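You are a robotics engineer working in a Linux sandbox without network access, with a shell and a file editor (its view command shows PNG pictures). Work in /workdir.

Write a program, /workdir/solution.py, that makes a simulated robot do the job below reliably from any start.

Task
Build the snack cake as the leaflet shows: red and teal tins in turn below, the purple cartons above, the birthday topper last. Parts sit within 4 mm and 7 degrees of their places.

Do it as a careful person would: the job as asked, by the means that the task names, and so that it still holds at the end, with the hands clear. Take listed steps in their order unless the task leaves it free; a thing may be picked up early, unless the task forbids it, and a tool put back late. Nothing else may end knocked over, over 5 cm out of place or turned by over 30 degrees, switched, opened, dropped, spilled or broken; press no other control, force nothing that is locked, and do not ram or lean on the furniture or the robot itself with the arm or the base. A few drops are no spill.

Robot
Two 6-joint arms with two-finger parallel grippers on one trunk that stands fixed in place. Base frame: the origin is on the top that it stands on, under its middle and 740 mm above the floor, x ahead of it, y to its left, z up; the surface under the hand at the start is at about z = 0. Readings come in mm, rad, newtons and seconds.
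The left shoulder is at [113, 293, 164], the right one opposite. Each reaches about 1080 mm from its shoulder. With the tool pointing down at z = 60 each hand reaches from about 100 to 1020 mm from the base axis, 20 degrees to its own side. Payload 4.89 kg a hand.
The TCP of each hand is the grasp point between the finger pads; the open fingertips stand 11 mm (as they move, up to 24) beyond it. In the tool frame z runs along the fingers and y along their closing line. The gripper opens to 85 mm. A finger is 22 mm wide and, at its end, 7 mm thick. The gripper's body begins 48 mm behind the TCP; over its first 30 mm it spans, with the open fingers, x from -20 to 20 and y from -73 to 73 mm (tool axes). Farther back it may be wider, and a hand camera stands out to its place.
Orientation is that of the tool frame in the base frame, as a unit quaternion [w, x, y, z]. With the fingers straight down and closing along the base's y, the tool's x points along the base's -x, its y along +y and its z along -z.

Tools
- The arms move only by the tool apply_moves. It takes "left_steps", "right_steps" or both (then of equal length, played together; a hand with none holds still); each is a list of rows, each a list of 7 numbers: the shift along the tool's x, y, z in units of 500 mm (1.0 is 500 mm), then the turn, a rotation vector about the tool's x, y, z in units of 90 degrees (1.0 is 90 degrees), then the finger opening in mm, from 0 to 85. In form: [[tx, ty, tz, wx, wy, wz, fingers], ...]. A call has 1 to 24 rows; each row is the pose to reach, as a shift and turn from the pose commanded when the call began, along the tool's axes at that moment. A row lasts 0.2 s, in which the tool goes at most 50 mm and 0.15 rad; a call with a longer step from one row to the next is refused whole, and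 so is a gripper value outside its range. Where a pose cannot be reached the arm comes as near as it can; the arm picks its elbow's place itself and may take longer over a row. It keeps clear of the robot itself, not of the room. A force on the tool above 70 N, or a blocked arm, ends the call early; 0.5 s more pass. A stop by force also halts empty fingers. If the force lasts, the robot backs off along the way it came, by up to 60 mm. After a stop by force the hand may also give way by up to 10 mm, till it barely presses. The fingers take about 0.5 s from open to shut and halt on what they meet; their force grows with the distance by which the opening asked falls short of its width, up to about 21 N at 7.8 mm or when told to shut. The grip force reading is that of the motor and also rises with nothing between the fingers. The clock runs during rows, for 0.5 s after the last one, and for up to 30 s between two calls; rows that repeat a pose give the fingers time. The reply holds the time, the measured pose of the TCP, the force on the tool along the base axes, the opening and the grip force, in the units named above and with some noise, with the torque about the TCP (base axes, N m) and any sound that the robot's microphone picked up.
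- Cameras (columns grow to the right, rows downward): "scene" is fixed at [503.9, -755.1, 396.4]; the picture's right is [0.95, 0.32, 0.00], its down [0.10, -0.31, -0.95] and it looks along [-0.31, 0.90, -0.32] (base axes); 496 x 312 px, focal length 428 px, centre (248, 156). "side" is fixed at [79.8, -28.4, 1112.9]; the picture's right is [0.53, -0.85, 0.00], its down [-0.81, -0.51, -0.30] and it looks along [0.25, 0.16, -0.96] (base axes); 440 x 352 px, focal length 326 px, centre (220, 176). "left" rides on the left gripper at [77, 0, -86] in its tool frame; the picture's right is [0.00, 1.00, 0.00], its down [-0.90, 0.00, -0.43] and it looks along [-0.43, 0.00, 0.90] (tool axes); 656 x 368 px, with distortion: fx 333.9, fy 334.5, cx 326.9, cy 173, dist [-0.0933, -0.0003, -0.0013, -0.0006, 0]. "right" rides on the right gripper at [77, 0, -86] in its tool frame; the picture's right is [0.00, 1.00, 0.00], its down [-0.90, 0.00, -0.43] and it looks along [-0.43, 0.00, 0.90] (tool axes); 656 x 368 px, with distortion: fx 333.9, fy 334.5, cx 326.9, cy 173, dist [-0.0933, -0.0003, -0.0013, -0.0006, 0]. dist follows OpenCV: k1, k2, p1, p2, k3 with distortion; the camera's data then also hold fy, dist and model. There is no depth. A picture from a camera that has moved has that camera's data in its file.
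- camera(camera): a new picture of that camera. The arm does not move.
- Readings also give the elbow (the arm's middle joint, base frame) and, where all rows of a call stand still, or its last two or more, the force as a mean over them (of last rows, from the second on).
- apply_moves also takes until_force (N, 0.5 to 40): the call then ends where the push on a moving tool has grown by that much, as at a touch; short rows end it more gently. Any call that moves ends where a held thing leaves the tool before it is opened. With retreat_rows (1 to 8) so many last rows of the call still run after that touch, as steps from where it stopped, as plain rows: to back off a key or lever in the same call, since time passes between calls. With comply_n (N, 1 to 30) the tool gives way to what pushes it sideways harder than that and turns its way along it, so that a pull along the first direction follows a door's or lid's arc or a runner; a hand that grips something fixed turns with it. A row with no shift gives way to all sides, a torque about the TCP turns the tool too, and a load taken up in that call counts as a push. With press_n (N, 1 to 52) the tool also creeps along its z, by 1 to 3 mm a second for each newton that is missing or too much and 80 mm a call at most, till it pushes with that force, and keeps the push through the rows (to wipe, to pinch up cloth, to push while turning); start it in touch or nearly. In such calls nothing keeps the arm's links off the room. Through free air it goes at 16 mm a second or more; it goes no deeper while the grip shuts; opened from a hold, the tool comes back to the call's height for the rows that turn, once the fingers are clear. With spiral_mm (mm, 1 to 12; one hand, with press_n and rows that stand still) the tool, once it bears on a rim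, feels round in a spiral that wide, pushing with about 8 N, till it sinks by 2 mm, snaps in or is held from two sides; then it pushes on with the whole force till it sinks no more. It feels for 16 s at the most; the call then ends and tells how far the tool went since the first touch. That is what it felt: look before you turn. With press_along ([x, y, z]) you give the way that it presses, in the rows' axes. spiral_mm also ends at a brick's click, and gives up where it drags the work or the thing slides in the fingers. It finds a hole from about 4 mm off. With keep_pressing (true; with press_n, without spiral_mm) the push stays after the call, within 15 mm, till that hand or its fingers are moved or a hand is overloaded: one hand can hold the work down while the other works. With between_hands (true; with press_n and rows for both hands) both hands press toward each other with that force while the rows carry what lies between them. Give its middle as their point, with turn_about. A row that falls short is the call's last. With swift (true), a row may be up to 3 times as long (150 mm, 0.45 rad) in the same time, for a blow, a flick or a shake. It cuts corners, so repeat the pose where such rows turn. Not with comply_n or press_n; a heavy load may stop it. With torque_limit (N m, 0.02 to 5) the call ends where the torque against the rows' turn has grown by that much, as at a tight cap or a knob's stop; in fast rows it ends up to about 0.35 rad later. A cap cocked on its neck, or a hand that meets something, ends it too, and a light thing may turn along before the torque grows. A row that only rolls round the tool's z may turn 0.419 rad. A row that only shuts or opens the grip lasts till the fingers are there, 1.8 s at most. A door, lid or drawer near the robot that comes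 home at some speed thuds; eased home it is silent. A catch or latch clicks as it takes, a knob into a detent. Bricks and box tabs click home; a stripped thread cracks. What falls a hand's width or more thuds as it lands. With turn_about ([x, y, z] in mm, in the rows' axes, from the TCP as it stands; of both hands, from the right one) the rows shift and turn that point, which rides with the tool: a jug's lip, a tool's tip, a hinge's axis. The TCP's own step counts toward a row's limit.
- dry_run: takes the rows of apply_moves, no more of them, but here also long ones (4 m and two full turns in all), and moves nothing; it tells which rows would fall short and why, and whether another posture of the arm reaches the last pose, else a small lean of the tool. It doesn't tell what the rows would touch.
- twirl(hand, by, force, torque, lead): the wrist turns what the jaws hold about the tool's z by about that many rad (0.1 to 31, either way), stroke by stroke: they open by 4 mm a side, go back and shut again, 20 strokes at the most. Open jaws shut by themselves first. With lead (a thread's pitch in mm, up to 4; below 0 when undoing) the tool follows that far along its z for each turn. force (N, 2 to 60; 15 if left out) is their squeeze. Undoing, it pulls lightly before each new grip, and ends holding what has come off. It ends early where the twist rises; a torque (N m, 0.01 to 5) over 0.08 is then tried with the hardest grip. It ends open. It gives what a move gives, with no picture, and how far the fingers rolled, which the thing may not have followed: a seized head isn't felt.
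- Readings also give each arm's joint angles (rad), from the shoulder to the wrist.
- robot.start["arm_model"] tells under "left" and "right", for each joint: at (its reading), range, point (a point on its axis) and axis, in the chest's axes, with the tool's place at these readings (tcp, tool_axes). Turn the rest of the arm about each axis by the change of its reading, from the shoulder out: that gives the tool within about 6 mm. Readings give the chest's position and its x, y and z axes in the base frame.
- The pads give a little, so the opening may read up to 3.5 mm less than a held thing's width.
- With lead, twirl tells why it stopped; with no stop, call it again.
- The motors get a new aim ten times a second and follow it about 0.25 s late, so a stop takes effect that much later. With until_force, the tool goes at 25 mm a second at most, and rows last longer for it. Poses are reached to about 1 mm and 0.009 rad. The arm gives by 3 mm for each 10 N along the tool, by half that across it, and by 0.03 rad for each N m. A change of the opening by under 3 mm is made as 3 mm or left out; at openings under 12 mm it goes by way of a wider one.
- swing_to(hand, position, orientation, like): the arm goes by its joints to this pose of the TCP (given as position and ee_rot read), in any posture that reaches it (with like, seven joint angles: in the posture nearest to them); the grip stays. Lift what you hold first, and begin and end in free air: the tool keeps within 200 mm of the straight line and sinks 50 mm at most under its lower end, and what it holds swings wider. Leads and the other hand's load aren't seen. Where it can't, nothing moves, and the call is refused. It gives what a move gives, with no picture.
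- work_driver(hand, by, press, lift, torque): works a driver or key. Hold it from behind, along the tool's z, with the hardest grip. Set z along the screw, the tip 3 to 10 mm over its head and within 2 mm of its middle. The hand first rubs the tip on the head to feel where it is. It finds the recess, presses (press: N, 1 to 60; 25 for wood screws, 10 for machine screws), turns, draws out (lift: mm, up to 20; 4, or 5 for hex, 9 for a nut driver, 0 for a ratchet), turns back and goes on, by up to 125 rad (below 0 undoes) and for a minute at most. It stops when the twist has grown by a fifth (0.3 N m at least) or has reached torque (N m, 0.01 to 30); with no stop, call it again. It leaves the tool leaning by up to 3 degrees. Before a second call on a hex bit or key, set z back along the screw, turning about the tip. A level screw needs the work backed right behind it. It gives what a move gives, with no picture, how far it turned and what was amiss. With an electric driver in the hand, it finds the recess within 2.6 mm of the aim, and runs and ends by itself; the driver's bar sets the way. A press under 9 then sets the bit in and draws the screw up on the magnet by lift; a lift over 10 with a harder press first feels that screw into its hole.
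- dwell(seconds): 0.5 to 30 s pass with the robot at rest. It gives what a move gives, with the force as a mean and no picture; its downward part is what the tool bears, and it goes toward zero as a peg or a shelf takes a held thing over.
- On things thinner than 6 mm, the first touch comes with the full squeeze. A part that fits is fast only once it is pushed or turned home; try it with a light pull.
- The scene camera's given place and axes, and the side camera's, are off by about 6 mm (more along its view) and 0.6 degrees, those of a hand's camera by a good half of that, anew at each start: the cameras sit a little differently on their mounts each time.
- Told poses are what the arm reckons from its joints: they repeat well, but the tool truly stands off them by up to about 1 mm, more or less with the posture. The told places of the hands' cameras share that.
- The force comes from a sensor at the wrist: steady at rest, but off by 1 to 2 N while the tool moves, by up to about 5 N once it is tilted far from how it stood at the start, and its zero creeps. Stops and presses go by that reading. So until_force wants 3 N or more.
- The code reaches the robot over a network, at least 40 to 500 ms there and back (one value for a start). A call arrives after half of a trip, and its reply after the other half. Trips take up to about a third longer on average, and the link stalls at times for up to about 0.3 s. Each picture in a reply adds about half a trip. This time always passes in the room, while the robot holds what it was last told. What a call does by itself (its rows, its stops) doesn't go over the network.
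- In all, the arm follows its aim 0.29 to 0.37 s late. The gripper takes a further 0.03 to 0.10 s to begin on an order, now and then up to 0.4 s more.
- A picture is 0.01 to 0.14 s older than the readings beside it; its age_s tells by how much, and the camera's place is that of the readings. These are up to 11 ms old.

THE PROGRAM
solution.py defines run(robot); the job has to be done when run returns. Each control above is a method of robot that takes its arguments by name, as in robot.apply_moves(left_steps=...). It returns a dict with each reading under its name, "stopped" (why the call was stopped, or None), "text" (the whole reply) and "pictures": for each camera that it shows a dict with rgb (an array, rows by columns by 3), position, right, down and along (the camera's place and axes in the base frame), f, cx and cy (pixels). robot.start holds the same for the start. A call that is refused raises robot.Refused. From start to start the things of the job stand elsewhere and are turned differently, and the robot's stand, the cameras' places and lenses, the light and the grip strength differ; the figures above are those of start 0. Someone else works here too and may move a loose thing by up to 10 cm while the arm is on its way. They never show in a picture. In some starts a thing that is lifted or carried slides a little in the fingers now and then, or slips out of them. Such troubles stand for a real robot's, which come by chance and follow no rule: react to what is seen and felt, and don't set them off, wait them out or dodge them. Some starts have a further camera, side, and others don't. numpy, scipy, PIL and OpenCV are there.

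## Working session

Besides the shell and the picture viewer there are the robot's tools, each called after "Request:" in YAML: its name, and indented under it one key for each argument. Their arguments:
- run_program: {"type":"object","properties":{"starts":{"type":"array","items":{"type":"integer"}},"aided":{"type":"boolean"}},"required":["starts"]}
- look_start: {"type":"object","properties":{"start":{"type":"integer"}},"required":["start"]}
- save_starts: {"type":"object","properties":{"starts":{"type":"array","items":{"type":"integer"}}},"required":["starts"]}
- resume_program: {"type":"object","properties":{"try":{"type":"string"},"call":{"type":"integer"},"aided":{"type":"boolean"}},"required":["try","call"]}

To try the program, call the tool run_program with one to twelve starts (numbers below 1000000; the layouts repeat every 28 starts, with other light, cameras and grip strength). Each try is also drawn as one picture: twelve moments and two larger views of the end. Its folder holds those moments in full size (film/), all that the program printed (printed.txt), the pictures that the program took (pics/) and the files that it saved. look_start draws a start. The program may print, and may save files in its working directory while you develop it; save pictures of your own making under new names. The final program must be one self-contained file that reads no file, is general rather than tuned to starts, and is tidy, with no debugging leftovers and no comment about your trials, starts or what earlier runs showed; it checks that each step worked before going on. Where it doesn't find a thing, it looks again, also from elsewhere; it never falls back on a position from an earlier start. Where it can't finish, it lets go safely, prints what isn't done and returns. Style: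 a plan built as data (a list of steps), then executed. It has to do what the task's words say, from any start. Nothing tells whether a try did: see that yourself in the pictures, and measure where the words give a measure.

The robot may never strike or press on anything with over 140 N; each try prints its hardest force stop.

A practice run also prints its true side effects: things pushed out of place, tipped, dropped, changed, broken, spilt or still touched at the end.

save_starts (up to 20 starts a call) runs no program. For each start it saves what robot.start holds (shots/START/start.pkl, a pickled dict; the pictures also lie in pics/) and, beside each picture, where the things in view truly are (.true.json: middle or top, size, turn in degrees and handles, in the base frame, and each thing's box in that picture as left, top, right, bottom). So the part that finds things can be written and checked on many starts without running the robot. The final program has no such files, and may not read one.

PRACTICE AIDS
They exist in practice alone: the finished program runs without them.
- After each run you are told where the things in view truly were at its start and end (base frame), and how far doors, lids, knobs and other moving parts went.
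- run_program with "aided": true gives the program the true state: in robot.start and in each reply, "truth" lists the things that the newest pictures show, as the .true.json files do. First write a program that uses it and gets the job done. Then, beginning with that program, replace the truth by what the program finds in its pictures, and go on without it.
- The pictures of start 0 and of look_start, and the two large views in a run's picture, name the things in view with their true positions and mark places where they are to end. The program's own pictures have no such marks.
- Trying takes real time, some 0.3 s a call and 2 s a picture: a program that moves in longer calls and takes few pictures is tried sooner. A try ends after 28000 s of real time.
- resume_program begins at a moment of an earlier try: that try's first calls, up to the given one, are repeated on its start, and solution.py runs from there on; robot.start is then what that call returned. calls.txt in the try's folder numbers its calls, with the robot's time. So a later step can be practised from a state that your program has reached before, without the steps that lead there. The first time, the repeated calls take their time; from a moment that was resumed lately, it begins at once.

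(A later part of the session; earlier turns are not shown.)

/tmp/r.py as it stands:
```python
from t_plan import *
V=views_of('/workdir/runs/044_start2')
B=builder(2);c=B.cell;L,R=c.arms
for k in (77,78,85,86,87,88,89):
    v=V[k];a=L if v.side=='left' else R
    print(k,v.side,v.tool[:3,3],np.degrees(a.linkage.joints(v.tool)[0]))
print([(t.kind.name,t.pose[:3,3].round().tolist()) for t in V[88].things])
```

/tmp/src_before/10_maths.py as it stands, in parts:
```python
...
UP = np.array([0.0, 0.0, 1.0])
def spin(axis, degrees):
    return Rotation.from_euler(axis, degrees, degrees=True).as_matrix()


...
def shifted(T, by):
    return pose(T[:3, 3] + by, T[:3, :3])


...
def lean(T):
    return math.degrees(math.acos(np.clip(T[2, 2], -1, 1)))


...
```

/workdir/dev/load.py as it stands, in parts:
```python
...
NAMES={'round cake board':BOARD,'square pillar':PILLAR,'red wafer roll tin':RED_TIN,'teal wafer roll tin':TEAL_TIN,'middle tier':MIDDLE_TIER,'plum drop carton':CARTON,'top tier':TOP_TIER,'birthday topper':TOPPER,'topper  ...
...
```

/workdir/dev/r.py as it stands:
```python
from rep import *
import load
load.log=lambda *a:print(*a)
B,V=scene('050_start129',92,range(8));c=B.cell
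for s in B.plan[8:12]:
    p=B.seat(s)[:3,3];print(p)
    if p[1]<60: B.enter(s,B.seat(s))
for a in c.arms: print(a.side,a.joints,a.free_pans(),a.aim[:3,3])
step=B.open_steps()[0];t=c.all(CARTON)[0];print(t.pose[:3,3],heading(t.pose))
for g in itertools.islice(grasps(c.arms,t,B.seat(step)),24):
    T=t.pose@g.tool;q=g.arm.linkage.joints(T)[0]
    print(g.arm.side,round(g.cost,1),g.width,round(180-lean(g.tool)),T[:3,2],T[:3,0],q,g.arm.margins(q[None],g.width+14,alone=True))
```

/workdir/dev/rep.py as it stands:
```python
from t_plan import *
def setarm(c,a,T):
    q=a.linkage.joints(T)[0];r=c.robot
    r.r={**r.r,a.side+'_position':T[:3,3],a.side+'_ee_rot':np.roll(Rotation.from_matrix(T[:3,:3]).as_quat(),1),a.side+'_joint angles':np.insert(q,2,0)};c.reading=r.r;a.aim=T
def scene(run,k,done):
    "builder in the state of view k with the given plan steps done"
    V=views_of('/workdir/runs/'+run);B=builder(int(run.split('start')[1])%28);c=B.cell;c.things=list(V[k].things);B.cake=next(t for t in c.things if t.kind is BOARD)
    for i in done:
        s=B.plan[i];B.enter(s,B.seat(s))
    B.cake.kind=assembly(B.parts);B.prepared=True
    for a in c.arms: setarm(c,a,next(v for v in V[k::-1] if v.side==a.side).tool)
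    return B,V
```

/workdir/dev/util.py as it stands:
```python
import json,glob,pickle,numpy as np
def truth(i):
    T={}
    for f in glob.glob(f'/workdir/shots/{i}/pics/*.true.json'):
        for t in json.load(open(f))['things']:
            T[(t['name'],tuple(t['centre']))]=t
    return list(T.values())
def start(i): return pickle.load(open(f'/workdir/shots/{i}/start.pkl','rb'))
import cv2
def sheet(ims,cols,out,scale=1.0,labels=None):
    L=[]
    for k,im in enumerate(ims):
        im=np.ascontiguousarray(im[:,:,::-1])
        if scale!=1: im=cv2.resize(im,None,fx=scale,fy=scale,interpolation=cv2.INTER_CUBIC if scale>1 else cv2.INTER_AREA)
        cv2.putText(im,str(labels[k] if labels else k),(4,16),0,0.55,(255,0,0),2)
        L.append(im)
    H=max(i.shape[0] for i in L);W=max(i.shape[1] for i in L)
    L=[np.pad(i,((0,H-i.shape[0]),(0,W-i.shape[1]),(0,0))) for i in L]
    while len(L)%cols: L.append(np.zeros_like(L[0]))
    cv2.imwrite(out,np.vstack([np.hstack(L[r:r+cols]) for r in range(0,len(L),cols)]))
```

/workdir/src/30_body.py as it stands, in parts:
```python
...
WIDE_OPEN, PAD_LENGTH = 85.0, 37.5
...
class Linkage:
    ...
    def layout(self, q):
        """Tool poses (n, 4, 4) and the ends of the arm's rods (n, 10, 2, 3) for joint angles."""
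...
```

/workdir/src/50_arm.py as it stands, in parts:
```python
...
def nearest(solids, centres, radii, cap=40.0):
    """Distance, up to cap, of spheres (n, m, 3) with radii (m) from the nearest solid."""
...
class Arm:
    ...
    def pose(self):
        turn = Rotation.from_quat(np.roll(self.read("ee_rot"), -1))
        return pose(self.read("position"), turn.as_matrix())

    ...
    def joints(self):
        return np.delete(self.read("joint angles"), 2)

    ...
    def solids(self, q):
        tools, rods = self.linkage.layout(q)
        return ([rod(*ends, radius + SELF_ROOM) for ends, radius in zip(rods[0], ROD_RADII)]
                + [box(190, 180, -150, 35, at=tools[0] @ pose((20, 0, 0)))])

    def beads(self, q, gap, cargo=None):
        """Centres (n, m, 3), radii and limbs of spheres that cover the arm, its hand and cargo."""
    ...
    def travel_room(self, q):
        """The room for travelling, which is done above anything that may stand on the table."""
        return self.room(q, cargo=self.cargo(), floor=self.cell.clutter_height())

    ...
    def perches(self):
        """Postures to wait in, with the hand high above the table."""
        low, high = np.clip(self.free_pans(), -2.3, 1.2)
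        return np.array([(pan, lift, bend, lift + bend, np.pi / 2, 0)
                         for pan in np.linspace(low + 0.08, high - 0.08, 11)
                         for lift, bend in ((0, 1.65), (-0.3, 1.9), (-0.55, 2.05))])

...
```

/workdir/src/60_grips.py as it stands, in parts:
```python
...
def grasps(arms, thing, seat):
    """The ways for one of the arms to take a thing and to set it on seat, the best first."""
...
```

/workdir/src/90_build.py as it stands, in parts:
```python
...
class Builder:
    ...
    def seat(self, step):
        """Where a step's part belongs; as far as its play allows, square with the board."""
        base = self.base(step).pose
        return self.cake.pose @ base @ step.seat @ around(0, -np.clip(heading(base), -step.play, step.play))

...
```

View /workdir/runs/050_start129/film.png

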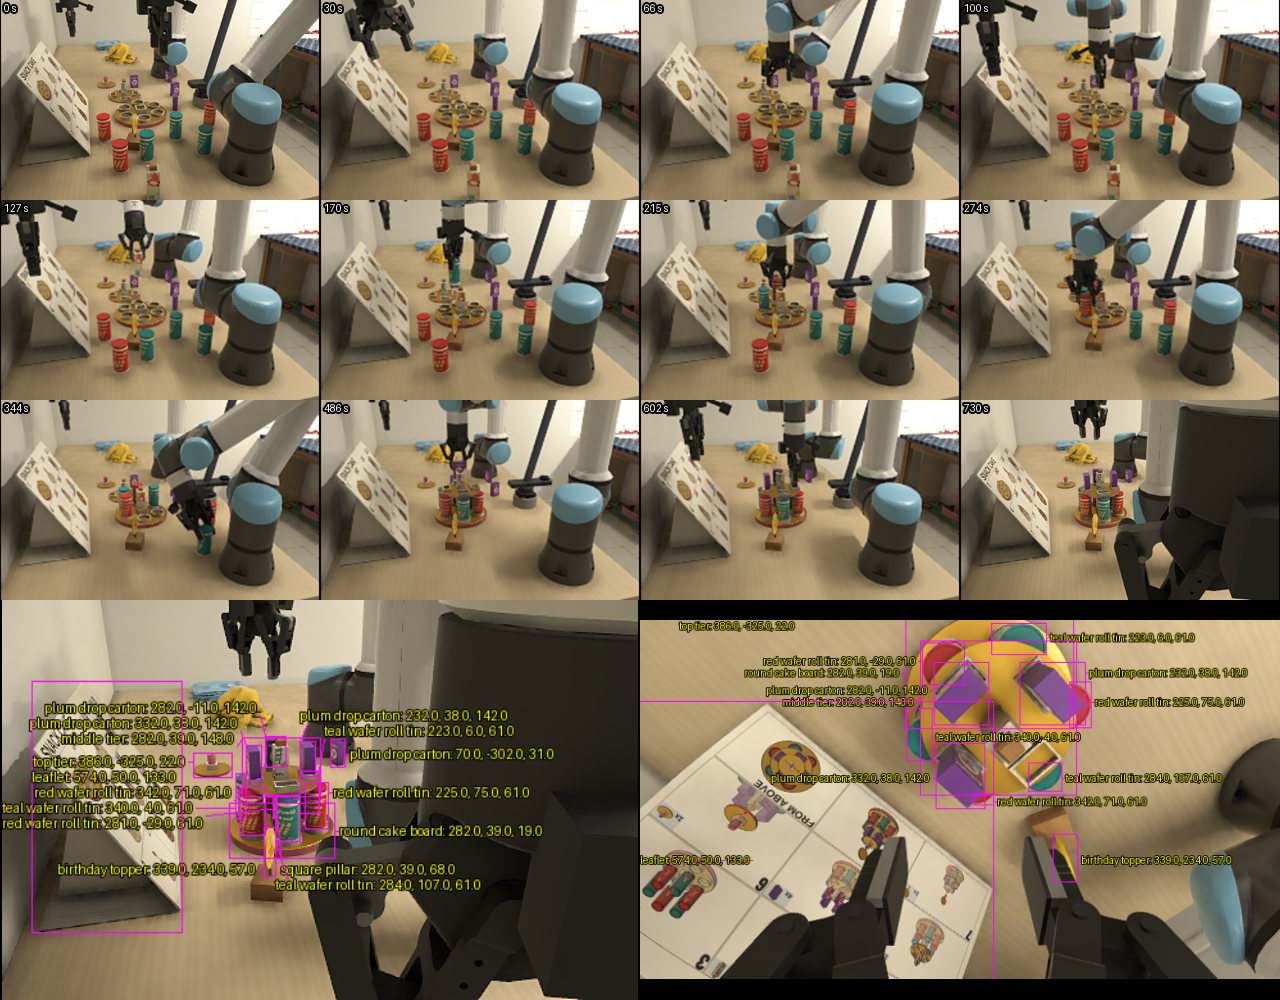

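```bash
cd /workdir/dev && cat >> r.py <<'E'
print()
for tp in (t.pose, pose((70,-302,0),spin('z',105))):
  t.pose=tp
  G=list(itertools.islice(grasps(c.arms,t,B.seat(step)),24))
  for g in G: print(g.arm.side,round(g.cost,1),g.width,round(180-lean(g.tool)),end='; ')
  g=next(g for g in G if g.arm.side=='left');L,R=c.arms
  taking,setting=t.pose@g.tool,g.seat@g.tool
  busy=L.linkage.joints([taking, shifted(taking, 110 * UP), shifted(setting, 110 * UP), setting]);print(busy)
  centres,radii,_=L.beads(busy,WIDE_OPEN);c2,r2,_=L.beads(busy,34)
  for q in R.perches():
    T=R.linkage.layout(q)[0][0]
    print(q[:2],T[:3,3].round(),R.travel_room(q[None]).round(),why(R,T),nearest(R.solids(q),centres,radii,110).min(1).round(),nearest(R.solids(q),c2,r2,110).min(1).round())
E
python r.py | tail -80
```

```text
left 31.2 20 23 [ 0.14 -0.37 -0.92] [-0.33  0.86 -0.39] [1.39 0.59 1.74 2.73 1.64 0.17] [[ 7.   35.77 30.    0.7 ]]
left 31.5 20 15 [ 0.09 -0.24 -0.97] [-0.34  0.9  -0.26] [1.38 0.6  1.64 2.5  1.62 0.17] [[ 7.   36.83 30.    1.3 ]]
left 31.8 20 30 [ 0.18 -0.47 -0.87] [-0.31  0.81 -0.5 ] [1.4  0.6  1.82 2.93 1.67 0.17] [[ 7.   35.04 30.    0.37]]
right 38.0 20 38 [ 0.22 -0.58 -0.79] [ 0.28 -0.74  0.62] [ 1.21 -0.34  2.65  1.78  1.99 -0.61] [[ 7.   34.44 30.    0.24]]
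left 47.0 20 30 [ 0.18 -0.47 -0.87] [ 0.31 -0.81  0.5 ] [ 1.4   0.6   1.82  2.93  1.67 -2.98] [[ 7.   35.04 30.    0.37]]

right 27.6 20 38; left 31.2 20 23; left 31.5 20 15; left 31.8 20 30; right 38.0 20 38; left 47.0 20 30; [[ 1.39  0.59  1.74  2.73  1.64  0.17]
 [ 1.39  0.44  1.65  2.48  1.64  0.17]
 [ 0.84 -0.38  2.16  2.06  1.86  0.78]
 [ 0.84 -0.25  2.38  2.41  1.86  0.78]]
[-2.22  0.  ] [-130. -892.  316.] [-227.] room-4:-227 [ 26.  42. 110. 110.] [ 26.  26. 110. 110.]
[-2.22 -0.3 ] [ -55. -793.  317.] [-128.] room-4:-128 [ 26.  42. 110. 110.] [ 26.  26. 110. 110.]
[-2.22 -0.55] [   4. -715.  312.] [-50.] room-4:-50 [ 26.  42. 110. 110.] [ 26.  26. 110. 110.]
[-1.89  0.  ] [  35. -928.  316.] [-267.] room-4:-267 [ 30.  21. 110. 110.] [ 30.  19. 110. 110.]
[-1.89 -0.3 ] [  74. -810.  317.] [-149.] room-4:-149 [ 30.  21. 110. 110.] [ 30.  19. 110. 110.]
[-1.89 -0.55] [ 104. -717.  312.] [-56.] room-4:-56 [ 30.  21. 110. 110.] [ 30.  19. 110. 110.]
[-1.55  0.  ] [ 203. -908.  316.] [-249.] room-4:-249 [ 31.  22. 110. 110.] [ 31.  26. 110. 110.]
[-1.55 -0.3 ] [ 201. -784.  317.] [-125.] room-4:-125 [ 31.  22. 110. 110.] [ 31.  26. 110. 110.]
[-1.55 -0.55] [ 199. -686.  312.] [-27.] room-4:-27 [ 31. -12. 109. 110.] [ 31. -12. 109. 110.]
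[-1.22  0.  ] [ 355. -834.  316.] [-173.] room-4:-173 [  6.   5. 110. 110.] [ 15.  10. 110. 110.]
[-1.22 -0.3 ] [ 312. -717.  317.] [-56.] room-4:-56 [ 16.  -8. 110. 110.] [ 16.  -8. 110. 110.]
[-1.22 -0.55] [ 279. -626.  312.] [40.] mast-1:28 [  5. -46.  94. 110.] [  5. -46.  94. 110.]
[-0.88  0.  ] [ 475. -715.  316.] [-52.] room-2:-52 [-31. -39. 110. 110.] [-29. -31. 110. 110.]
[-0.88 -0.3 ] [ 396. -618.  317.] [40.] mast-1:28 [-22. -46. 110. 110.] [-22. -46. 110. 110.]
[-0.88 -0.55] [ 334. -543.  312.] [40.] mast-1:28 [-40. -93. 110. 110.] [-40. -93. 110. 110.]
[-0.55  0.  ] [ 548. -562.  316.] [40.] room-1:17 [-62. -84. 110. 110.] [-61. -74. 110. 110.]
[-0.55 -0.3 ] [ 442. -497.  317.] [40.] carton-0:22 [-62. -85. 110. 110.] [-62. -84. 110. 110.]
[-0.55 -0.55] [ 359. -446.  312.] [40.] carton-0:22 [-77. -92. 110. 110.] [-77. -92. 110. 110.]
[-0.22  0.  ] [ 568. -394.  316.] [40.] carton-0:13 [-98. -95. 110. 110.] [ -98. -100.  110.  110.]
[-0.22 -0.3 ] [ 446. -368.  317.] [40.] carton-0:13 [-102. -103.  110.  110.] [-102. -103.  110.  110.]
[-0.22 -0.55] [ 351. -347.  312.] [40.] carton-0:13 [-106. -104.  110.  110.] [-106. -104.  110.  110.]
[0.12 0.  ] [ 532. -229.  316.] [40.] carton-0:15 [-105. -109.  110.  110.] [-105. -109.  110.  110.]
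[ 0.12 -0.3 ] [ 408. -244.  317.] [40.] carton-0:15 [-104. -100.  110.  110.] [-104. -100.  110.  110.]
[ 0.12 -0.55] [ 311. -255.  312.] [40.] carton-0:15 [-104.  -97.  110.  110.] [-104. -105.  110.  110.]
[0.45 0.  ] [443. -85. 316.] [-22.] other-4:-22 [ -87. -105.   76.   93.] [-75. -94.  91.  98.]
[ 0.45 -0.3 ] [ 331. -139.  317.] [40.] other-4:2 [-87. -97.  76.  91.] [-82. -78.  90.  97.]
[ 0.45 -0.55] [ 243. -182.  312.] [40.] mast-1:28 [-89. -88.  81.  91.] [-78. -72.  92.  98.]
[0.79 0.  ] [312.  22. 316.] [-87.] other-3:-87 [-63. -64. -59. -29.] [-56. -56. -48. -29.]
[ 0.79 -0.3 ] [224. -66. 317.] [-18.] other-4:-18 [-67. -95. -16.  -4.] [-60. -95.  -9.  -4.]
[ 0.79 -0.55] [ 155. -135.  312.] [40.] mast-1:28 [ -65. -106.   72.   62.] [ -64. -106.   72.   62.]
[1.12 0.  ] [153.  80. 316.] [-36.] other-3:-36 [-115.  -81.  -84. -106.] [-115.  -81.  -84. -106.]
[ 1.12 -0.3 ] [ 99. -32. 317.] [40.] mast-1:28 [ -84. -104.   24.   19.] [ -84. -104.   26.   19.]
[ 1.12 -0.55] [  57. -120.  312.] [40.] mast-1:28 [ -78. -117.  110.  110.] [ -78. -117.  110.  110.]
right 24.6 20 30; right 25.0 20 38; right 27.1 20 30; right 27.2 20 45; right 27.4 20 38; right 27.8 20 38; right 28.8 20 38; left 31.2 20 23; left 31.5 20 15; left 31.8 20 30; left 34.4 20 30; right 35.1 20 30; right 35.2 20 38; right 37.2 20 45; right 37.6 20 38; right 37.6 20 30; right 38.0 20 38; right 39.0 20 38; [[ 1.38  0.58  1.77  2.75  1.6   0.07]
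 [ 1.38  0.42  1.68  2.5   1.6   0.07]
 [ 0.84 -0.38  2.16  2.06  1.86  0.78]
 [ 0.84 -0.25  2.38  2.41  1.86  0.78]]
[-2.22  0.  ] [-130. -892.  316.] [-227.] room-4:-227 [ 33.  54. 110. 110.] [ 33.  36. 110. 110.]
[-2.22 -0.3 ] [ -55. -793.  317.] [-128.] room-4:-128 [ 33.  54. 110. 110.] [ 33.  36. 110. 110.]
[-2.22 -0.55] [   4. -715.  312.] [-50.] room-4:-50 [ 33.  54. 110. 110.] [ 33.  36. 110. 110.]
[-1.89  0.  ] [  35. -928.  316.] [-267.] room-4:-267 [ 34.  34. 110. 110.] [ 34.  27. 110. 110.]
[-1.89 -0.3 ] [  74. -810.  317.] [-149.] room-4:-149 [ 34.  34. 110. 110.] [ 34.  27. 110. 110.]
[-1.89 -0.55] [ 104. -717.  312.] [-56.] room-4:-56 [ 34.  25. 110. 110.] [ 34.  25. 110. 110.]
[-1.55  0.  ] [ 203. -908.  316.] [-249.] room-4:-249 [ 38.  32. 110. 110.] [ 38.  34. 110. 110.]
[-1.55 -0.3 ] [ 201. -784.  317.] [-125.] room-4:-125 [ 38.  32. 110. 110.] [ 38.  34. 110. 110.]
[-1.55 -0.55] [ 199. -686.  312.] [-27.] room-4:-27 [ 38. -14. 109. 110.] [ 38. -14. 109. 110.]
[-1.22  0.  ] [ 355. -834.  316.] [-173.] room-4:-173 [  9.   9. 110. 110.] [ 19.  16. 110. 110.]
[-1.22 -0.3 ] [ 312. -717.  317.] [-56.] room-4:-56 [ 23.  -3. 110. 110.] [ 23.  -1. 110. 110.]
[-1.22 -0.55] [ 279. -626.  312.] [40.] mast-1:28 [  5. -48.  94. 110.] [  5. -48.  94. 110.]
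[-0.88  0.  ] [ 475. -715.  316.] [-52.] room-2:-52 [-30. -36. 110. 110.] [-25. -25. 110. 110.]
[-0.88 -0.3 ] [ 396. -618.  317.] [40.] mast-1:28 [-15. -45. 110. 110.] [-15. -43. 110. 110.]
[-0.88 -0.55] [ 334. -543.  312.] [40.] mast-1:28 [-37. -95. 110. 110.] [-37. -95. 110. 110.]
[-0.55  0.  ] [ 548. -562.  316.] [40.] room-1:17 [-58. -80. 110. 110.] [-59. -70. 110. 110.]
[-0.55 -0.3 ] [ 442. -497.  317.] [40.] carton-0:24 [-57. -82. 110. 110.] [-57. -80. 110. 110.]
[-0.55 -0.55] [ 359. -446.  312.] [40.] carton-0:24 [-72. -85. 110. 110.] [-72. -90. 110. 110.]
[-0.22  0.  ] [ 568. -394.  316.] [40.] carton-0:14 [-95. -90. 110. 110.] [ -95. -101.  110.  110.]
[-0.22 -0.3 ] [ 446. -368.  317.] [40.] carton-0:14 [ -99. -100.  110.  110.] [ -99. -100.  110.  110.]
[-0.22 -0.55] [ 351. -347.  312.] [40.] carton-0:14 [-105. -102.  110.  110.] [-105. -102.  110.  110.]
[0.12 0.  ] [ 532. -229.  316.] [40.] carton-0:14 [ -98. -104.  110.  110.] [ -98. -105.  110.  110.]
[ 0.12 -0.3 ] [ 408. -244.  317.] [40.] carton-0:14 [-97. -98. 110. 110.] [ -97. -102.  110.  110.]
[ 0.12 -0.55] [ 311. -255.  312.] [40.] carton-0:14 [-97. -97. 110. 110.] [ -97. -104.  110.  110.]
[0.45 0.  ] [443. -85. 316.] [-22.] other-4:-22 [ -87. -104.   76.   93.] [-74. -95.  91.  98.]
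[ 0.45 -0.3 ] [ 331. -139.  317.] [40.] other-4:2 [-87. -97.  76.  91.] [-77. -77.  90.  97.]
[ 0.45 -0.55] [ 243. -182.  312.] [40.] carton-0:27 [-88. -90.  81.  91.] [-77. -73.  92.  98.]
[0.79 0.  ] [312.  22. 316.] [-87.] other-3:-87 [-59. -65. -59. -29.] [-51. -51. -48. -29.]
[ 0.79 -0.3 ] [224. -66. 317.] [-18.] other-4:-18 [ -62. -104.  -16.   -4.] [ -59. -104.   -9.   -4.]
[ 0.79 -0.55] [ 155. -135.  312.] [40.] mast-1:28 [-64. -97.  72.  62.] [-64. -97.  72.  62.]
[1.12 0.  ] [153.  80. 316.] [-36.] other-3:-36 [-115.  -88.  -84. -106.] [-115.  -88.  -84. -106.]
[ 1.12 -0.3 ] [ 99. -32. 317.] [40.] mast-1:28 [ -76. -106.   24.   19.] [ -76. -106.   26.   19.]
[ 1.12 -0.55] [  57. -120.  312.] [40.] mast-1:28 [ -78. -121.  110.  110.] [ -78. -121.  110.  110.]
```

```bash
cd /workdir/dev && cat > r.py <<'E'
from load import *
I=[];N=[]
for i in range(28):
    s=start(i);p=s['pictures']['scene']
    im=np.ascontiguousarray(p['rgb']).copy()
    R=np.array([p['right'],p['down'],p['along']]);
    def px(P):
        q=(np.array(P,float)-p['position'])@R.T;return (int(p['cx']+p['f']*q[0]/q[2]),int(p['cy']+p['f']*q[1]/q[2])) if q[2]>50 else None
    for y,col in((-720,(255,0,0)),(-950,(0,0,255))):
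        pts=[px(P) for P in((0,y,0),(670,y,0),(670,y,500),(0,y,500),(0,y,0))]
        for a,b in zip(pts,pts[1:]):
            if a and b: cv2.line(im,a,b,col,1)
    print(i,np.round(p['position']),np.round(p['along'],2),[(k,np.round(v['position'])) for k,v in s['pictures'].items() if k=='side'])
    if p['along'][1]<0.3: I.append(cv2.resize(im,(400,252)));N.append(i)
print(np.round(np.array(start(0)['arm_model']['right']['range']),2).tolist())
sheet(I,4,'/tmp/a.png',1,N)
E
python r.py
```

```text
0 [ 504. -755.  396.] [-0.31  0.9  -0.32] [('side', array([  80.,  -28., 1113.]))]
1 [ 260. -880.  483.] [ 0.    0.91 -0.42] [('side', array([ -86.,  111., 1151.]))]
2 [ 436. -866.  525.] [-0.16  0.86 -0.49] [('side', array([  64.,  -38., 1115.]))]
3 [ 386. 1302.  504.] [-0.1  -0.95 -0.3 ] [('side', array([  91.,   33., 1090.]))]
4 [  35. -813.  454.] [ 0.42  0.82 -0.39] [('side', array([  13.,    2., 1062.]))]
5 [617. 865. 444.] [-0.45 -0.81 -0.38] [('side', array([  50.,   55., 1187.]))]
6 [ 326. 1743.  427.] [-0.07 -0.97 -0.23] [('side', array([-132., -364., 1072.]))]
7 [ 243. -914.  519.] [-0.    0.88 -0.47] [('side', array([  40.,   -2., 1102.]))]
8 [-96.  -2. 838.] [ 0.44 -0.01 -0.9 ] [('side', array([ 198.,  192., 1145.]))]
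9 [-439. 2106.  491.] [ 0.36 -0.91 -0.18] [('side', array([ 311.,  700., 1218.]))]
10 [ 513. -716.  496.] [-0.3   0.84 -0.45] [('side', array([-192., 1217.,  820.]))]
11 [-462. 1057.  648.] [ 0.69 -0.55 -0.47] [('side', array([ 269.,  598., 1304.]))]
12 [ 101. -878.  403.] [ 0.3   0.9  -0.32] [('side', array([  39.,  -25., 1079.]))]
13 [-839. 1800.  476.] [ 0.64 -0.75 -0.18] [('side', array([ 342.,  537., 1163.]))]
14 [  10. -837.  462.] [ 0.3   0.89 -0.35] [('side', array([  35.,   67., 1170.]))]
15 [ 543. -793.  358.] [-0.3   0.91 -0.27] [('side', array([  76., -119., 1050.]))]
16 [478. 881. 460.] [-0.28 -0.87 -0.41] [('side', array([ -20.,  111., 1078.]))]
17 [554. 877. 532.] [-0.34 -0.81 -0.48] [('side', array([  -3., -218., 1095.]))]
18 [-1260.  1874.   980.] [ 0.65 -0.67 -0.36] [('side', array([ 338.,  623., 1175.]))]
19 [  506. -1244.   419.] [-0.23  0.94 -0.23] [('side', array([ -60.,  -79., 1114.]))]
20 [-96.  -2. 837.] [ 0.43 -0.02 -0.9 ] [('side', array([ 214.,   -0., 1140.]))]
21 [566. 819. 443.] [-0.27 -0.89 -0.37] [('side', array([ -36.,   99., 1082.]))]
22 [ 378. 1034.  527.] [-0.1  -0.88 -0.45] [('side', array([  66.,   83., 1157.]))]
23 [354. 865. 457.] [ 0.03 -0.93 -0.38] [('side', array([ -56.,   13., 1105.]))]
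24 [   6. -865.  485.] [ 0.25  0.88 -0.41] [('side', array([  67.,  291., 1037.]))]
25 [588. 909. 397.] [-0.39 -0.86 -0.31] [('side', array([  51.,   14., 1183.]))]
26 [261. 784. 472.] [-0.04 -0.91 -0.42] [('side', array([  48.,  163., 1030.]))]
27 [432. 926. 413.] [-0.29 -0.9  -0.34] [('side', array([  45.,  169., 1131.]))]
[[-2.97, 2.97], [-1.66, 1.95], [0.0, 0.0], [0.03, 2.86], [-1.15, 4.76], [-2.97, 2.97], [-3.05, 3.05]]
```

View /tmp/a.png

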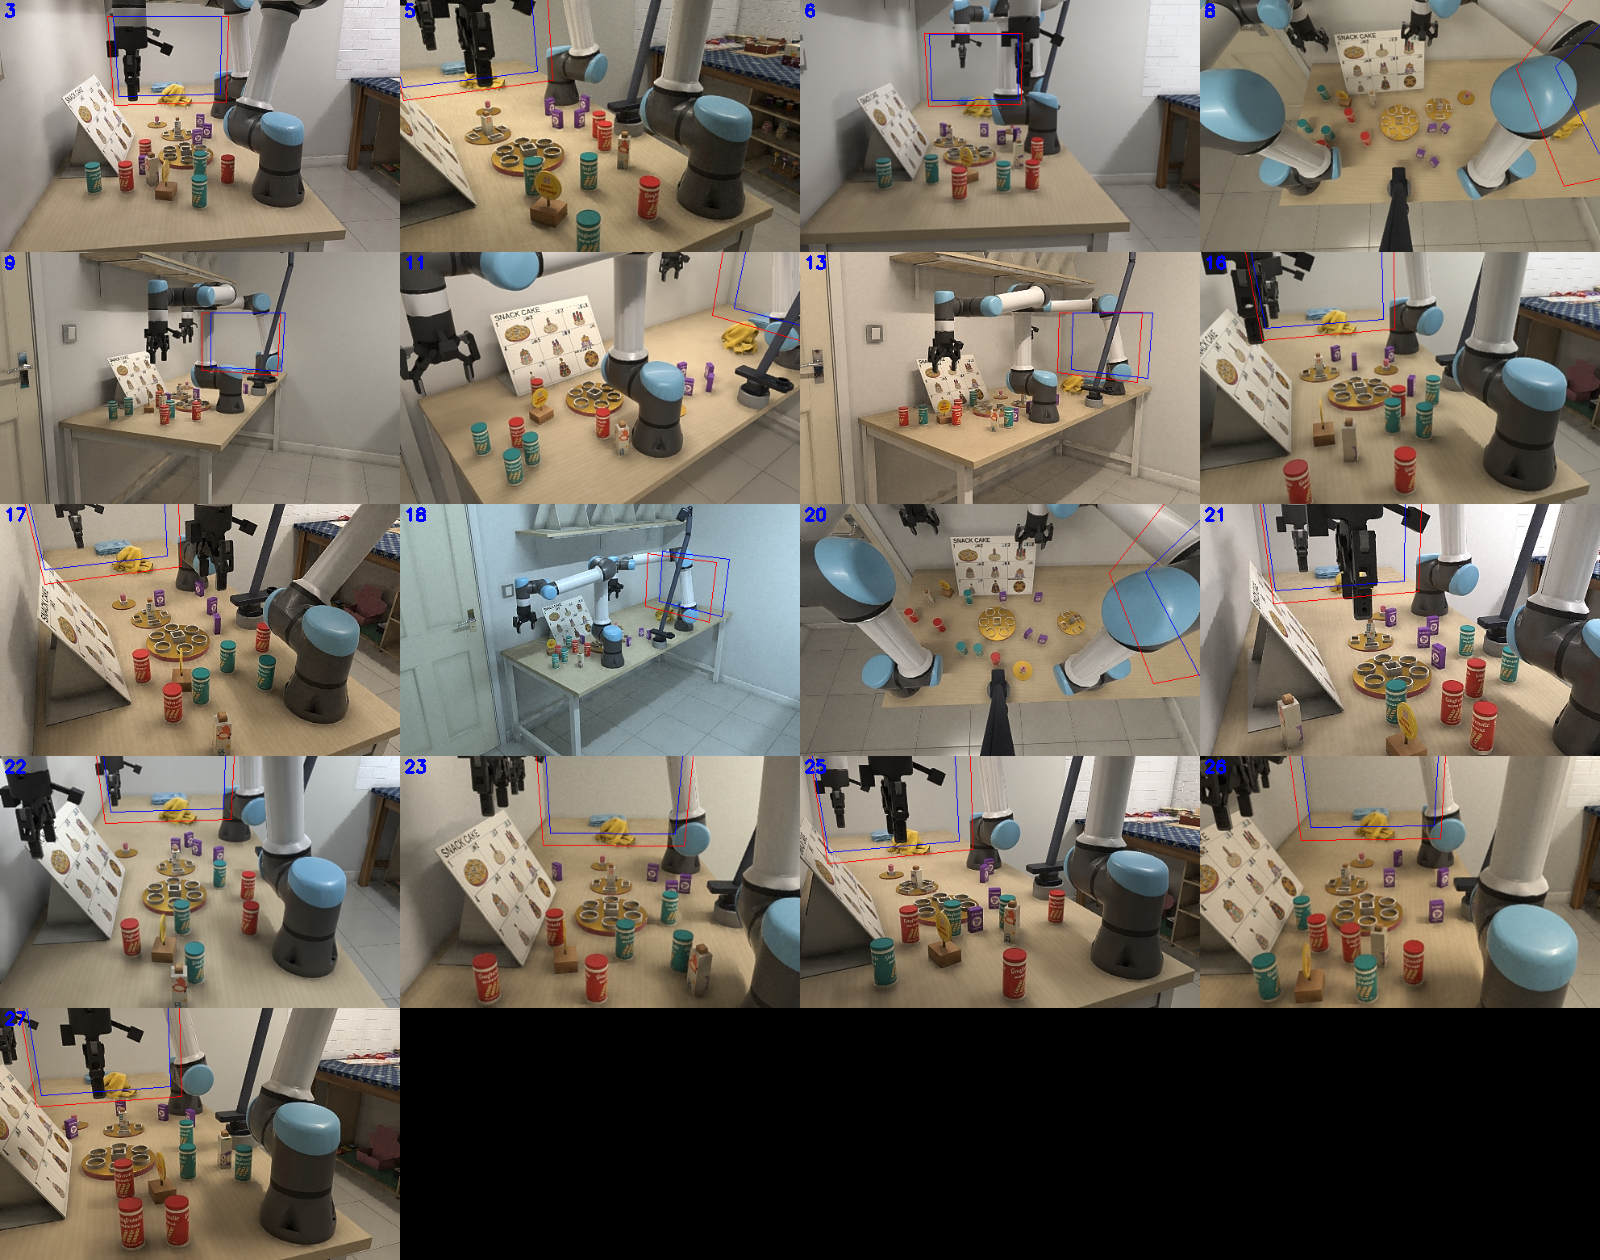

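```bash
cd /workdir/dev && cat > r.py <<'E'
from load import *
for i in range(28):
    T=truth(i);print(i,[(t['name'][:8],t['centre'][:2]) for t in T if t['name'] not in NAMES],end=' | ')
I=[];N=[]
for i in (9,13,18,17,3,6):
    s=start(i);p=s['pictures']['scene'];Z=3
    im=cv2.resize(p['rgb'],None,fx=Z,fy=Z,interpolation=cv2.INTER_CUBIC)
    R=np.array([p['right'],p['down'],p['along']]);
    def px(P):
        q=(np.array(P,float)-p['position'])@R.T;return (int(Z*(p['cx']+p['f']*q[0]/q[2])),int(Z*(p['cy']+p['f']*q[1]/q[2])))
    for y in range(-1400,-700,100):
        for x in (0,330): cv2.circle(im,px((x,y,0)),2,(255,0,0) if y==-1000 else (0,0,255),-1)
    a,b=px((100,-1000,0));a=int(np.clip(a,250,im.shape[1]-250));b=max(b,120);I.append(im[b-120:b+120,a-250:a+250]);N.append(i)
sheet(I,3,'/tmp/a.png',1,N)
E
python r.py
```

```text
0 [] | 1 [] | 2 [] | 3 [] | 4 [('ceiling ', [734.0, 400.0])] | 5 [] | 6 [] | 7 [('ceiling ', [734.0, 400.0])] | 8 [] | 9 [] | 10 [('ceiling ', [684.0, 550.0])] | 11 [] | 12 [('ceiling ', [734.0, 400.0])] | 13 [] | 14 [] | 15 [('ceiling ', [734.0, 400.0])] | 16 [] | 17 [] | 18 [] | 19 [] | 20 [('ceiling ', [734.0, 400.0])] | 21 [] | 22 [] | 23 [] | 24 [('ceiling ', [734.0, 400.0])] | 25 [] | 26 [('ceiling ', [734.0, 400.0])] | 27 [] | 
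```

View /tmp/a.png

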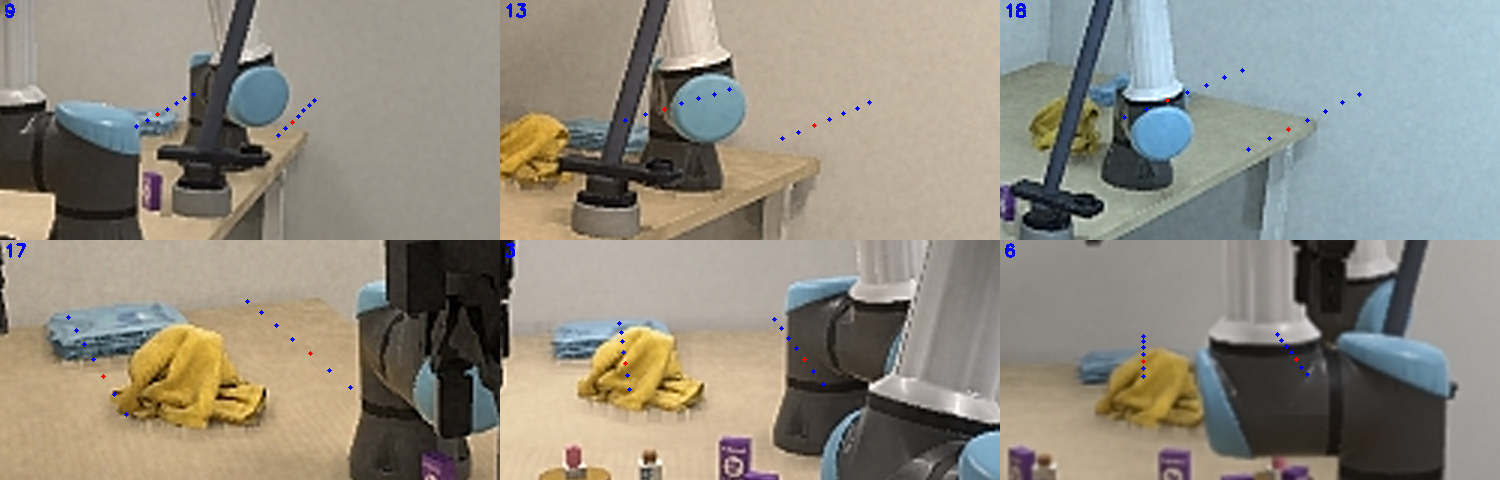

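```bash
cd /workdir && grep -n "" runs/050_start27/log.txt | sed -n '/#88/,/#120/p' | cut -d: -f2- | cut -c1-150; echo ----; sed -n '/#92/,/#114/p' runs/050_start122/log.txt | cut -c1-150; echo ---; sed -n '/#28/,/#36/p' runs/050_start132/log.txt | cut -c1-150;  echo ---; sed -n '/#64/,/#70/p' runs/050_start115/log.txt | cut -c1-150
```

```text
== carton True right 3.79 0.00 540.30 #88
  see carton 0.98/121 [5.2 5.6 0.1 0.0 0.0 -14.8] #89
  see carton 0.87/165 [0.2 0.0 -0.2 0.0 0.0 -1.8]
  touch 1 35.60 1.3
  gap 35.60 1.3 #90
  see carton 0.83/81 [-0.0 -0.1 -0.0 0.0 0.0 1.5]
  gripped [ 321.05 -436.29   -0.08] -35.50
  load 0.98 [0.0 0.0 0.0 0.0 0.0 0.0] 1.1 #91
  cake 0.69/888 [0.2 0.3 -0.2 0.0 0.0 -0.0]
  base 0.92/290 [-0.0 -0.5 0.2 0.0 0.2 -0.8]
  load 0.93 [0.0 0.0 0.0 0.0 0.0 0.0] 0.8 #92
  cake 0.80/909 [-0.0 0.2 -0.1 0.0 0.0 0.1]
  base 0.90/290 [0.0 -0.2 0.1 0.1 0.0 -0.2]
  load 0.84 [4.0 -0.0 -6.4 0.1 14.8 0.0] 1.2 #93
  in [-0.4 -4.4 5.9 -14.7 2.0 0.0] [0.2 0.8 0. ]
  load 0.86 [0.0 0.0 0.0 0.0 0.0 0.0] 1.6 #94
  cake 0.82/1196 [-0.1 0.3 0.1 0.0 0.0 0.2]
  base 0.91/354 [0.1 -0.0 -0.0 0.1 -0.0 -0.1]
  load 0.84 [0.0 0.0 0.0 0.0 0.0 0.0] 0.3 #95
TROUBLE the carton has slipped #96
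find carton 1.00 None None #97
find carton 1.00 None None #98 #99
find carton 1.00 None None
   astray? [377.44  -8.07 148.  ] 0 0 0.89 110 1.47 148.51
   astray? [377.44  -8.07 148.  ] 0 90 0.32 102 0.81 150.04
   astray? [377.44  -8.07 148.  ] 180 0 0.89 111 1.47 31.46
   astray? [377.44  -8.07 148.  ] 180 90 0.34 108 0.82 30.95
   astray? [363.44 -22.07 106.  ] 0 0 0.89 108 1.45 31.37
   astray? [363.44 -22.07 106.  ] 0 90 0.32 157 0.82 24.23
   astray? [363.44 -22.07 106.  ] 180 0 0.88 102 1.44 149.31
   astray? [363.44 -22.07 106.  ] 180 90 0.34 127 0.84 155.20
   astray? [559.44 -64.07  99.  ] 0 0 0.09 67 0.44 96.07
   astray? [559.44 -64.07  99.  ] 0 90 0.29 86 0.50 95.02
   astray? [559.44 -64.07  99.  ] 180 0 0.08 65 0.44 84.25
   astray? [559.44 -64.07  99.  ] 180 90 0.29 86 0.50 84.99
find astray carton 1.46 [365.62 -28.17 115.42] 31.46 #100
  see carton 0.98/47 [-0.8 0.5 1.2 -0.5 1.6 -0.8] #101
  see carton 0.94/68 [0.9 -1.1 1.2 -1.5 -1.0 0.1]
  print 0.31 4142.55
== carton False left 13.64 15.00 636.10 #102
  see carton 0.94/50 [1.1 2.5 0.9 2.7 -0.1 -0.4] #103
  see carton 0.71/55 [0.7 -2.8 -2.7 -0.3 -2.1 0.8]
TROUBLE the part is not between the fingers
== carton False right 12.39 23.00 655.20 #104
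  see carton 0.90/97 [-0.8 1.5 0.5 1.7 0.8 -0.5] #105
  see carton 0.97/119 [-0.1 -0.6 0.2 -1.1 0.3 -0.0]
  touch 1 35.60 0.9
  touch 1 35.20 2.3
  gap 35.20 2.3 #106
  see carton 0.93/43 [0.2 1.0 -1.0 -0.1 0.1 -0.0]
  gripped [367.   -27.13 115.68] -7.75
  load 0.97 [0.0 0.0 0.0 0.0 0.0 0.0] 1.9 #107
  load 0.97 [-0.5 0.1 -0.6 -0.2 -0.1 0.1] 1.9 #108
  down [-0.4 -0.1 0.2 -0.1 0.2 0.2] #109
  see carton 1.00/106 [-0.4 -1.0 -0.0 0.0 0.0 0.3]
== carton True right 2.72 0.00 684.10 #110
  see carton 0.98/97 [-0.1 -0.8 0.1 0.0 0.0 0.2] #111
  see carton 0.87/166 [0.1 0.5 0.0 0.0 0.0 -0.3]
  touch 1 35.60 1.4
  gap 35.60 1.4 #112
  see carton 0.82/80 [-0.0 -0.1 -0.0 0.0 0.0 0.2]
  gripped [149.41   8.6    0.08] 0.45
  load 0.98 [0.0 0.0 0.0 0.0 0.0 0.0] 0.8 #113
  cake 0.80/888 [-0.1 -0.0 0.2 0.0 0.0 -0.0]
  base 0.91/298 [-0.0 -0.1 0.0 -0.0 0.0 0.1]
  load 0.95 [0.0 0.0 0.0 0.0 0.0 0.0] 0.9 #114
  cake 0.82/910 [-0.1 0.1 -0.2 0.0 0.0 -0.1]
  base 0.91/296 [0.0 -0.1 -0.0 0.1 -0.0 0.0]
  load 0.96 [-1.1 -0.1 -0.5 0.3 -2.3 -0.0] 1.1 #115
  in [-0.1 0.2 -0.5 2.2 -0.3 0.1] [ 0.3 -0.1  0.5] #116
  placed carton 0.86/91 [-0.2 -0.2 0.1 -0.1 -0.1 0.3]
  placed carton 1.00/2 [0.2 1.6 -0.1 -0.2 -0.2 1.5]
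noway carton left 0.00 other
noway carton left 0.00 other
noway carton left 0.00 other
noway carton left 0.00 other
noway carton left 0.00 other
noway carton left 0.00 other
== carton True right 15.34 30.00 729.90 #117
  see carton 0.28/108 [4.0 8.5 -0.0 0.0 0.0 7.1]
  see carton 1.00/7 [0.9 -0.9 -0.0 0.0 0.0 -0.3]
TROUBLE a part is not where it was #118
find carton 1.10 [ 170.98 -327.72    0.04] 0.00 #119
  see carton 0.30/79 [-5.8 -1.4 0.0 0.0 0.0 -18.2] #120
----
  in [0.2 0.4 -0.9 -0.1 0.0 -0.3] [-0.1  0.2  0.9] #92
  placed carton 0.00/0 [0.0 -0.0 0.2 -0.0 -0.0 -0.0]
  placed carton 0.80/105 [0.1 -0.3 -0.2 -0.1 -0.2 -1.4]
  placed carton 0.76/97 [0.2 -0.1 -0.2 0.1 -0.1 -0.3]
noway carton left 0.00 other
noway carton left 0.00 other
noway carton left 0.00 other
== carton True right 16.59 30.00 631.20 #93
  see carton 0.40/113 [5.3 5.0 0.1 0.0 0.0 1.6]
TROUBLE a part is not where it was #94
find carton 1.51 [  47.44 -266.21   -0.12] 0.00 #95
  see carton 0.00/0 [0.0 0.0 0.0 0.0 0.0 0.0] #96
  see carton 0.55/77 [0.5 0.9 -0.0 0.0 0.0 -0.7]
noway carton left 0.00 other
noway carton left 0.00 other
noway carton left 0.00 other
noway carton left 15.00 other
noway carton left 15.00 other
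noway carton left 15.00 other
noway carton left 15.00 other
noway carton left 15.00 other
noway carton left 15.00 other
noway carton left 23.00 other
noway carton left 23.00 other
noway carton left 23.00 other
noway carton left 30.00 other
== carton True right 22.40 60.00 657.10 #97
  see carton 0.99/83 [-0.4 -1.1 0.0 0.0 0.0 0.4] #98
  see carton 0.65/167 [-0.4 0.0 0.1 0.0 0.0 0.4]
  touch 1 35.60 1.8
  gap 35.60 1.8 #99
  see carton 0.67/58 [-0.1 -0.1 -0.0 0.0 0.0 0.3]
  gripped [  47.32 -267.     -0.05] 127.48
  load 0.74 [0.0 0.0 0.0 0.0 0.0 0.0] 1.4 #100
  cake 0.79/864 [0.5 -0.5 0.6 0.0 0.0 -0.5]
  base 0.82/468 [-0.0 0.1 0.3 0.2 -0.1 0.0]
  load 0.73 [0.0 0.0 0.0 0.0 0.0 0.0] 1.6 #101
  cake 0.85/664 [0.2 0.3 -0.5 0.0 0.0 0.1]
  base 0.88/307 [0.0 0.2 0.3 0.1 -0.1 -0.1]
  load 0.74 [-6.0 -0.4 4.1 -0.1 -2.0 0.7] 1.5 #102
  in [1.5 -0.1 -7.5 0.7 1.9 -0.3] [-1.8  2.   1.7]
  load 0.73 [5.6 -0.2 -3.3 0.0 2.7 0.4] 1.4 #103
  in [0.6 0.2 5.9 0.5 -2.9 0.1] [-2.2  1.6  1. ]
  load 0.73 [0.0 0.0 0.0 0.0 0.0 0.0] 0.9 #104
  cake 0.84/621 [-0.0 0.2 0.0 0.0 0.0 -0.6]
  base 0.88/264 [-0.0 0.1 0.1 0.0 0.0 -0.1]
  load 0.71 [0.0 0.0 0.0 0.0 0.0 0.0] 1.5 #105
  cake 0.80/703 [-0.0 -0.1 0.0 0.0 0.0 0.1]
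  base 0.85/330 [-0.0 0.0 0.0 -0.0 -0.0 -0.0]
  load 0.53 [1.6 0.1 2.1 0.1 6.3 -0.1] 2.0 #106
  in [3.5 -0.6 -0.3 -0.6 -6.5 0.2] [-2.3  2.1  3.4]
  load 0.21 [0.0 0.0 0.0 0.0 0.0 0.0] 1.6 #107
  in [0.7 -0.3 -0.0 0.1 -0.3 0.2] [-3.   1.9  2.5]
  load 0.17 [0.0 0.0 0.0 0.0 0.0 0.0] 1.4 #108
TROUBLE the carton has slipped
  load 0.47 [4.4 -0.0 -10.6 0.0 -2.1 0.1] 1.1 #109
  stop 0 stopped in row 12 (right hand): the force on the tool changed by as much as was asked; the
  load 0.84 [4.2 -0.2 2.0 -0.3 0.1 0.8] 1.6 #110
  down [-4.4 0.1 1.6 -0.4 -0.0 -0.7] #111
  see carton 1.00/92 [-4.6 0.1 0.0 0.0 0.0 -0.8]
== carton True left 3.02 0.00 763.20 #112
  see carton 1.00/99 [1.2 0.1 0.0 0.0 0.0 0.5] #113
  see carton 0.86/168 [0.3 0.1 0.2 0.0 0.0 0.1]
  touch 1 35.60 0.7
  touch 1 35.60 0.7
  touch 1 35.30 1.9
  gap 35.30 1.9 #114
---
  load 0.89 [-0.4 -0.2 -1.3 0.1 -0.1 0.3] 1.4 #28
  in [-0.6 0.2 0.1 -0.0 0.1 -0.4] [0.5 1.2 1.2] #29
  placed red tin 0.82/193 [-0.3 0.7 0.1 0.2 0.1 -0.0]
== teal tin True left 2.37 0.00 178.50 #30
  see teal tin 0.59/209 [1.3 0.4 -0.5 0.0 0.0 0.0]
  see topper 0.93/121 [0.0 0.6 -0.1 0.0 0.0 0.6] #31
  see teal tin 0.68/341 [-0.3 0.1 0.1 0.0 0.0 -0.0]
  see topper 0.96/113 [0.2 -0.1 -0.1 0.0 0.0 -0.1]
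  touch 1 41.70 0.5
  touch 1 41.70 0.0
  touch 1.10 41.70 0.0
  touch 1.10 41.70 0.1
  touch 1.10 41.70 0.1
  touch 1.10 41.70 0.0
  touch 1.10 41.70 0.2
  touch 1.10 41.70 0.1
  touch 1.10 41.70 0.0
  touch 1.10 41.70 0.1
  gap 41.70 0.0
TROUBLE the fingers did not close on the teal tin #32
find teal tin 1.27 [484.35 149.16  -0.04] 0.00 #33
  see teal tin 0.88/179 [0.4 0.3 -0.3 0.0 0.0 -0.0]
== teal tin True left 2.60 0.00 235.20 #34
  see topper 0.96/169 [-0.1 0.2 -0.3 0.0 0.0 -0.2]
  see teal tin 0.67/207 [0.1 -0.4 -0.5 0.0 0.0 -0.0] #35
  see topper 0.98/136 [0.3 0.5 -0.2 0.0 0.0 0.2]
  see teal tin 0.63/340 [-0.1 0.3 -0.3 0.0 0.0 0.0]
  touch 1 42.00 0.8
  touch 1 41.70 1.9
  gap 41.70 1.9 #36
---
  in [0.8 0.0 -0.2 -0.2 -0.2 0.6] [ 2.4 -2.2  1.5] #64
  placed red tin 0.91/181 [0.1 0.3 0.4 -0.1 -0.3 -0.0]
  placed teal tin 0.85/116 [0.2 0.2 -0.0 -0.1 0.1 0.0]
  placed red tin 0.00/0 [-0.0 0.0 -0.0 0.0 0.0 0.0]
  placed teal tin 0.90/133 [0.6 -0.1 0.1 0.1 0.1 -0.0]
  placed red tin 0.81/229 [0.9 -0.2 0.3 0.1 -0.3 0.0]
  placed teal tin 0.85/272 [0.1 0.0 0.3 0.1 -0.3 0.0]
== middle tier True left 3.43 0.00 450.00 #65
  see middle tier 0.97/647 [-1.1 -1.0 -0.0 0.0 0.0 -0.1]
  see carton 0.00/0 [0.0 0.0 0.0 0.0 0.0 0.0]
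  see carton 0.94/95 [-0.3 3.6 -0.0 0.0 0.0 0.3] #66
  see middle tier 0.07/803 [-4.1 4.4 -0.1 0.0 0.0 2.1]
gone middle tier [ 321.09 -130.62   -0.21]
  see carton 0.00/0 [0.0 0.0 0.0 0.0 0.0 0.0]
  see carton 0.98/63 [-0.1 0.3 0.0 0.0 0.0 -0.1]
TROUBLE the part is not between the fingers #67
find middle tier 1.71 [331.3  -73.19  -0.43] 0.00 #68
  see middle tier 0.95/459 [0.9 1.2 0.1 0.0 0.0 -0.0]
== middle tier True left 3.06 0.00 485.00 #69
  see carton 0.00/0 [0.0 0.0 0.0 0.0 0.0 0.0]
  see carton 0.88/59 [0.3 -0.5 -0.0 0.0 0.0 0.2]
  see middle tier 0.98/646 [-0.7 -1.3 -0.1 0.0 0.0 0.0] #70
```

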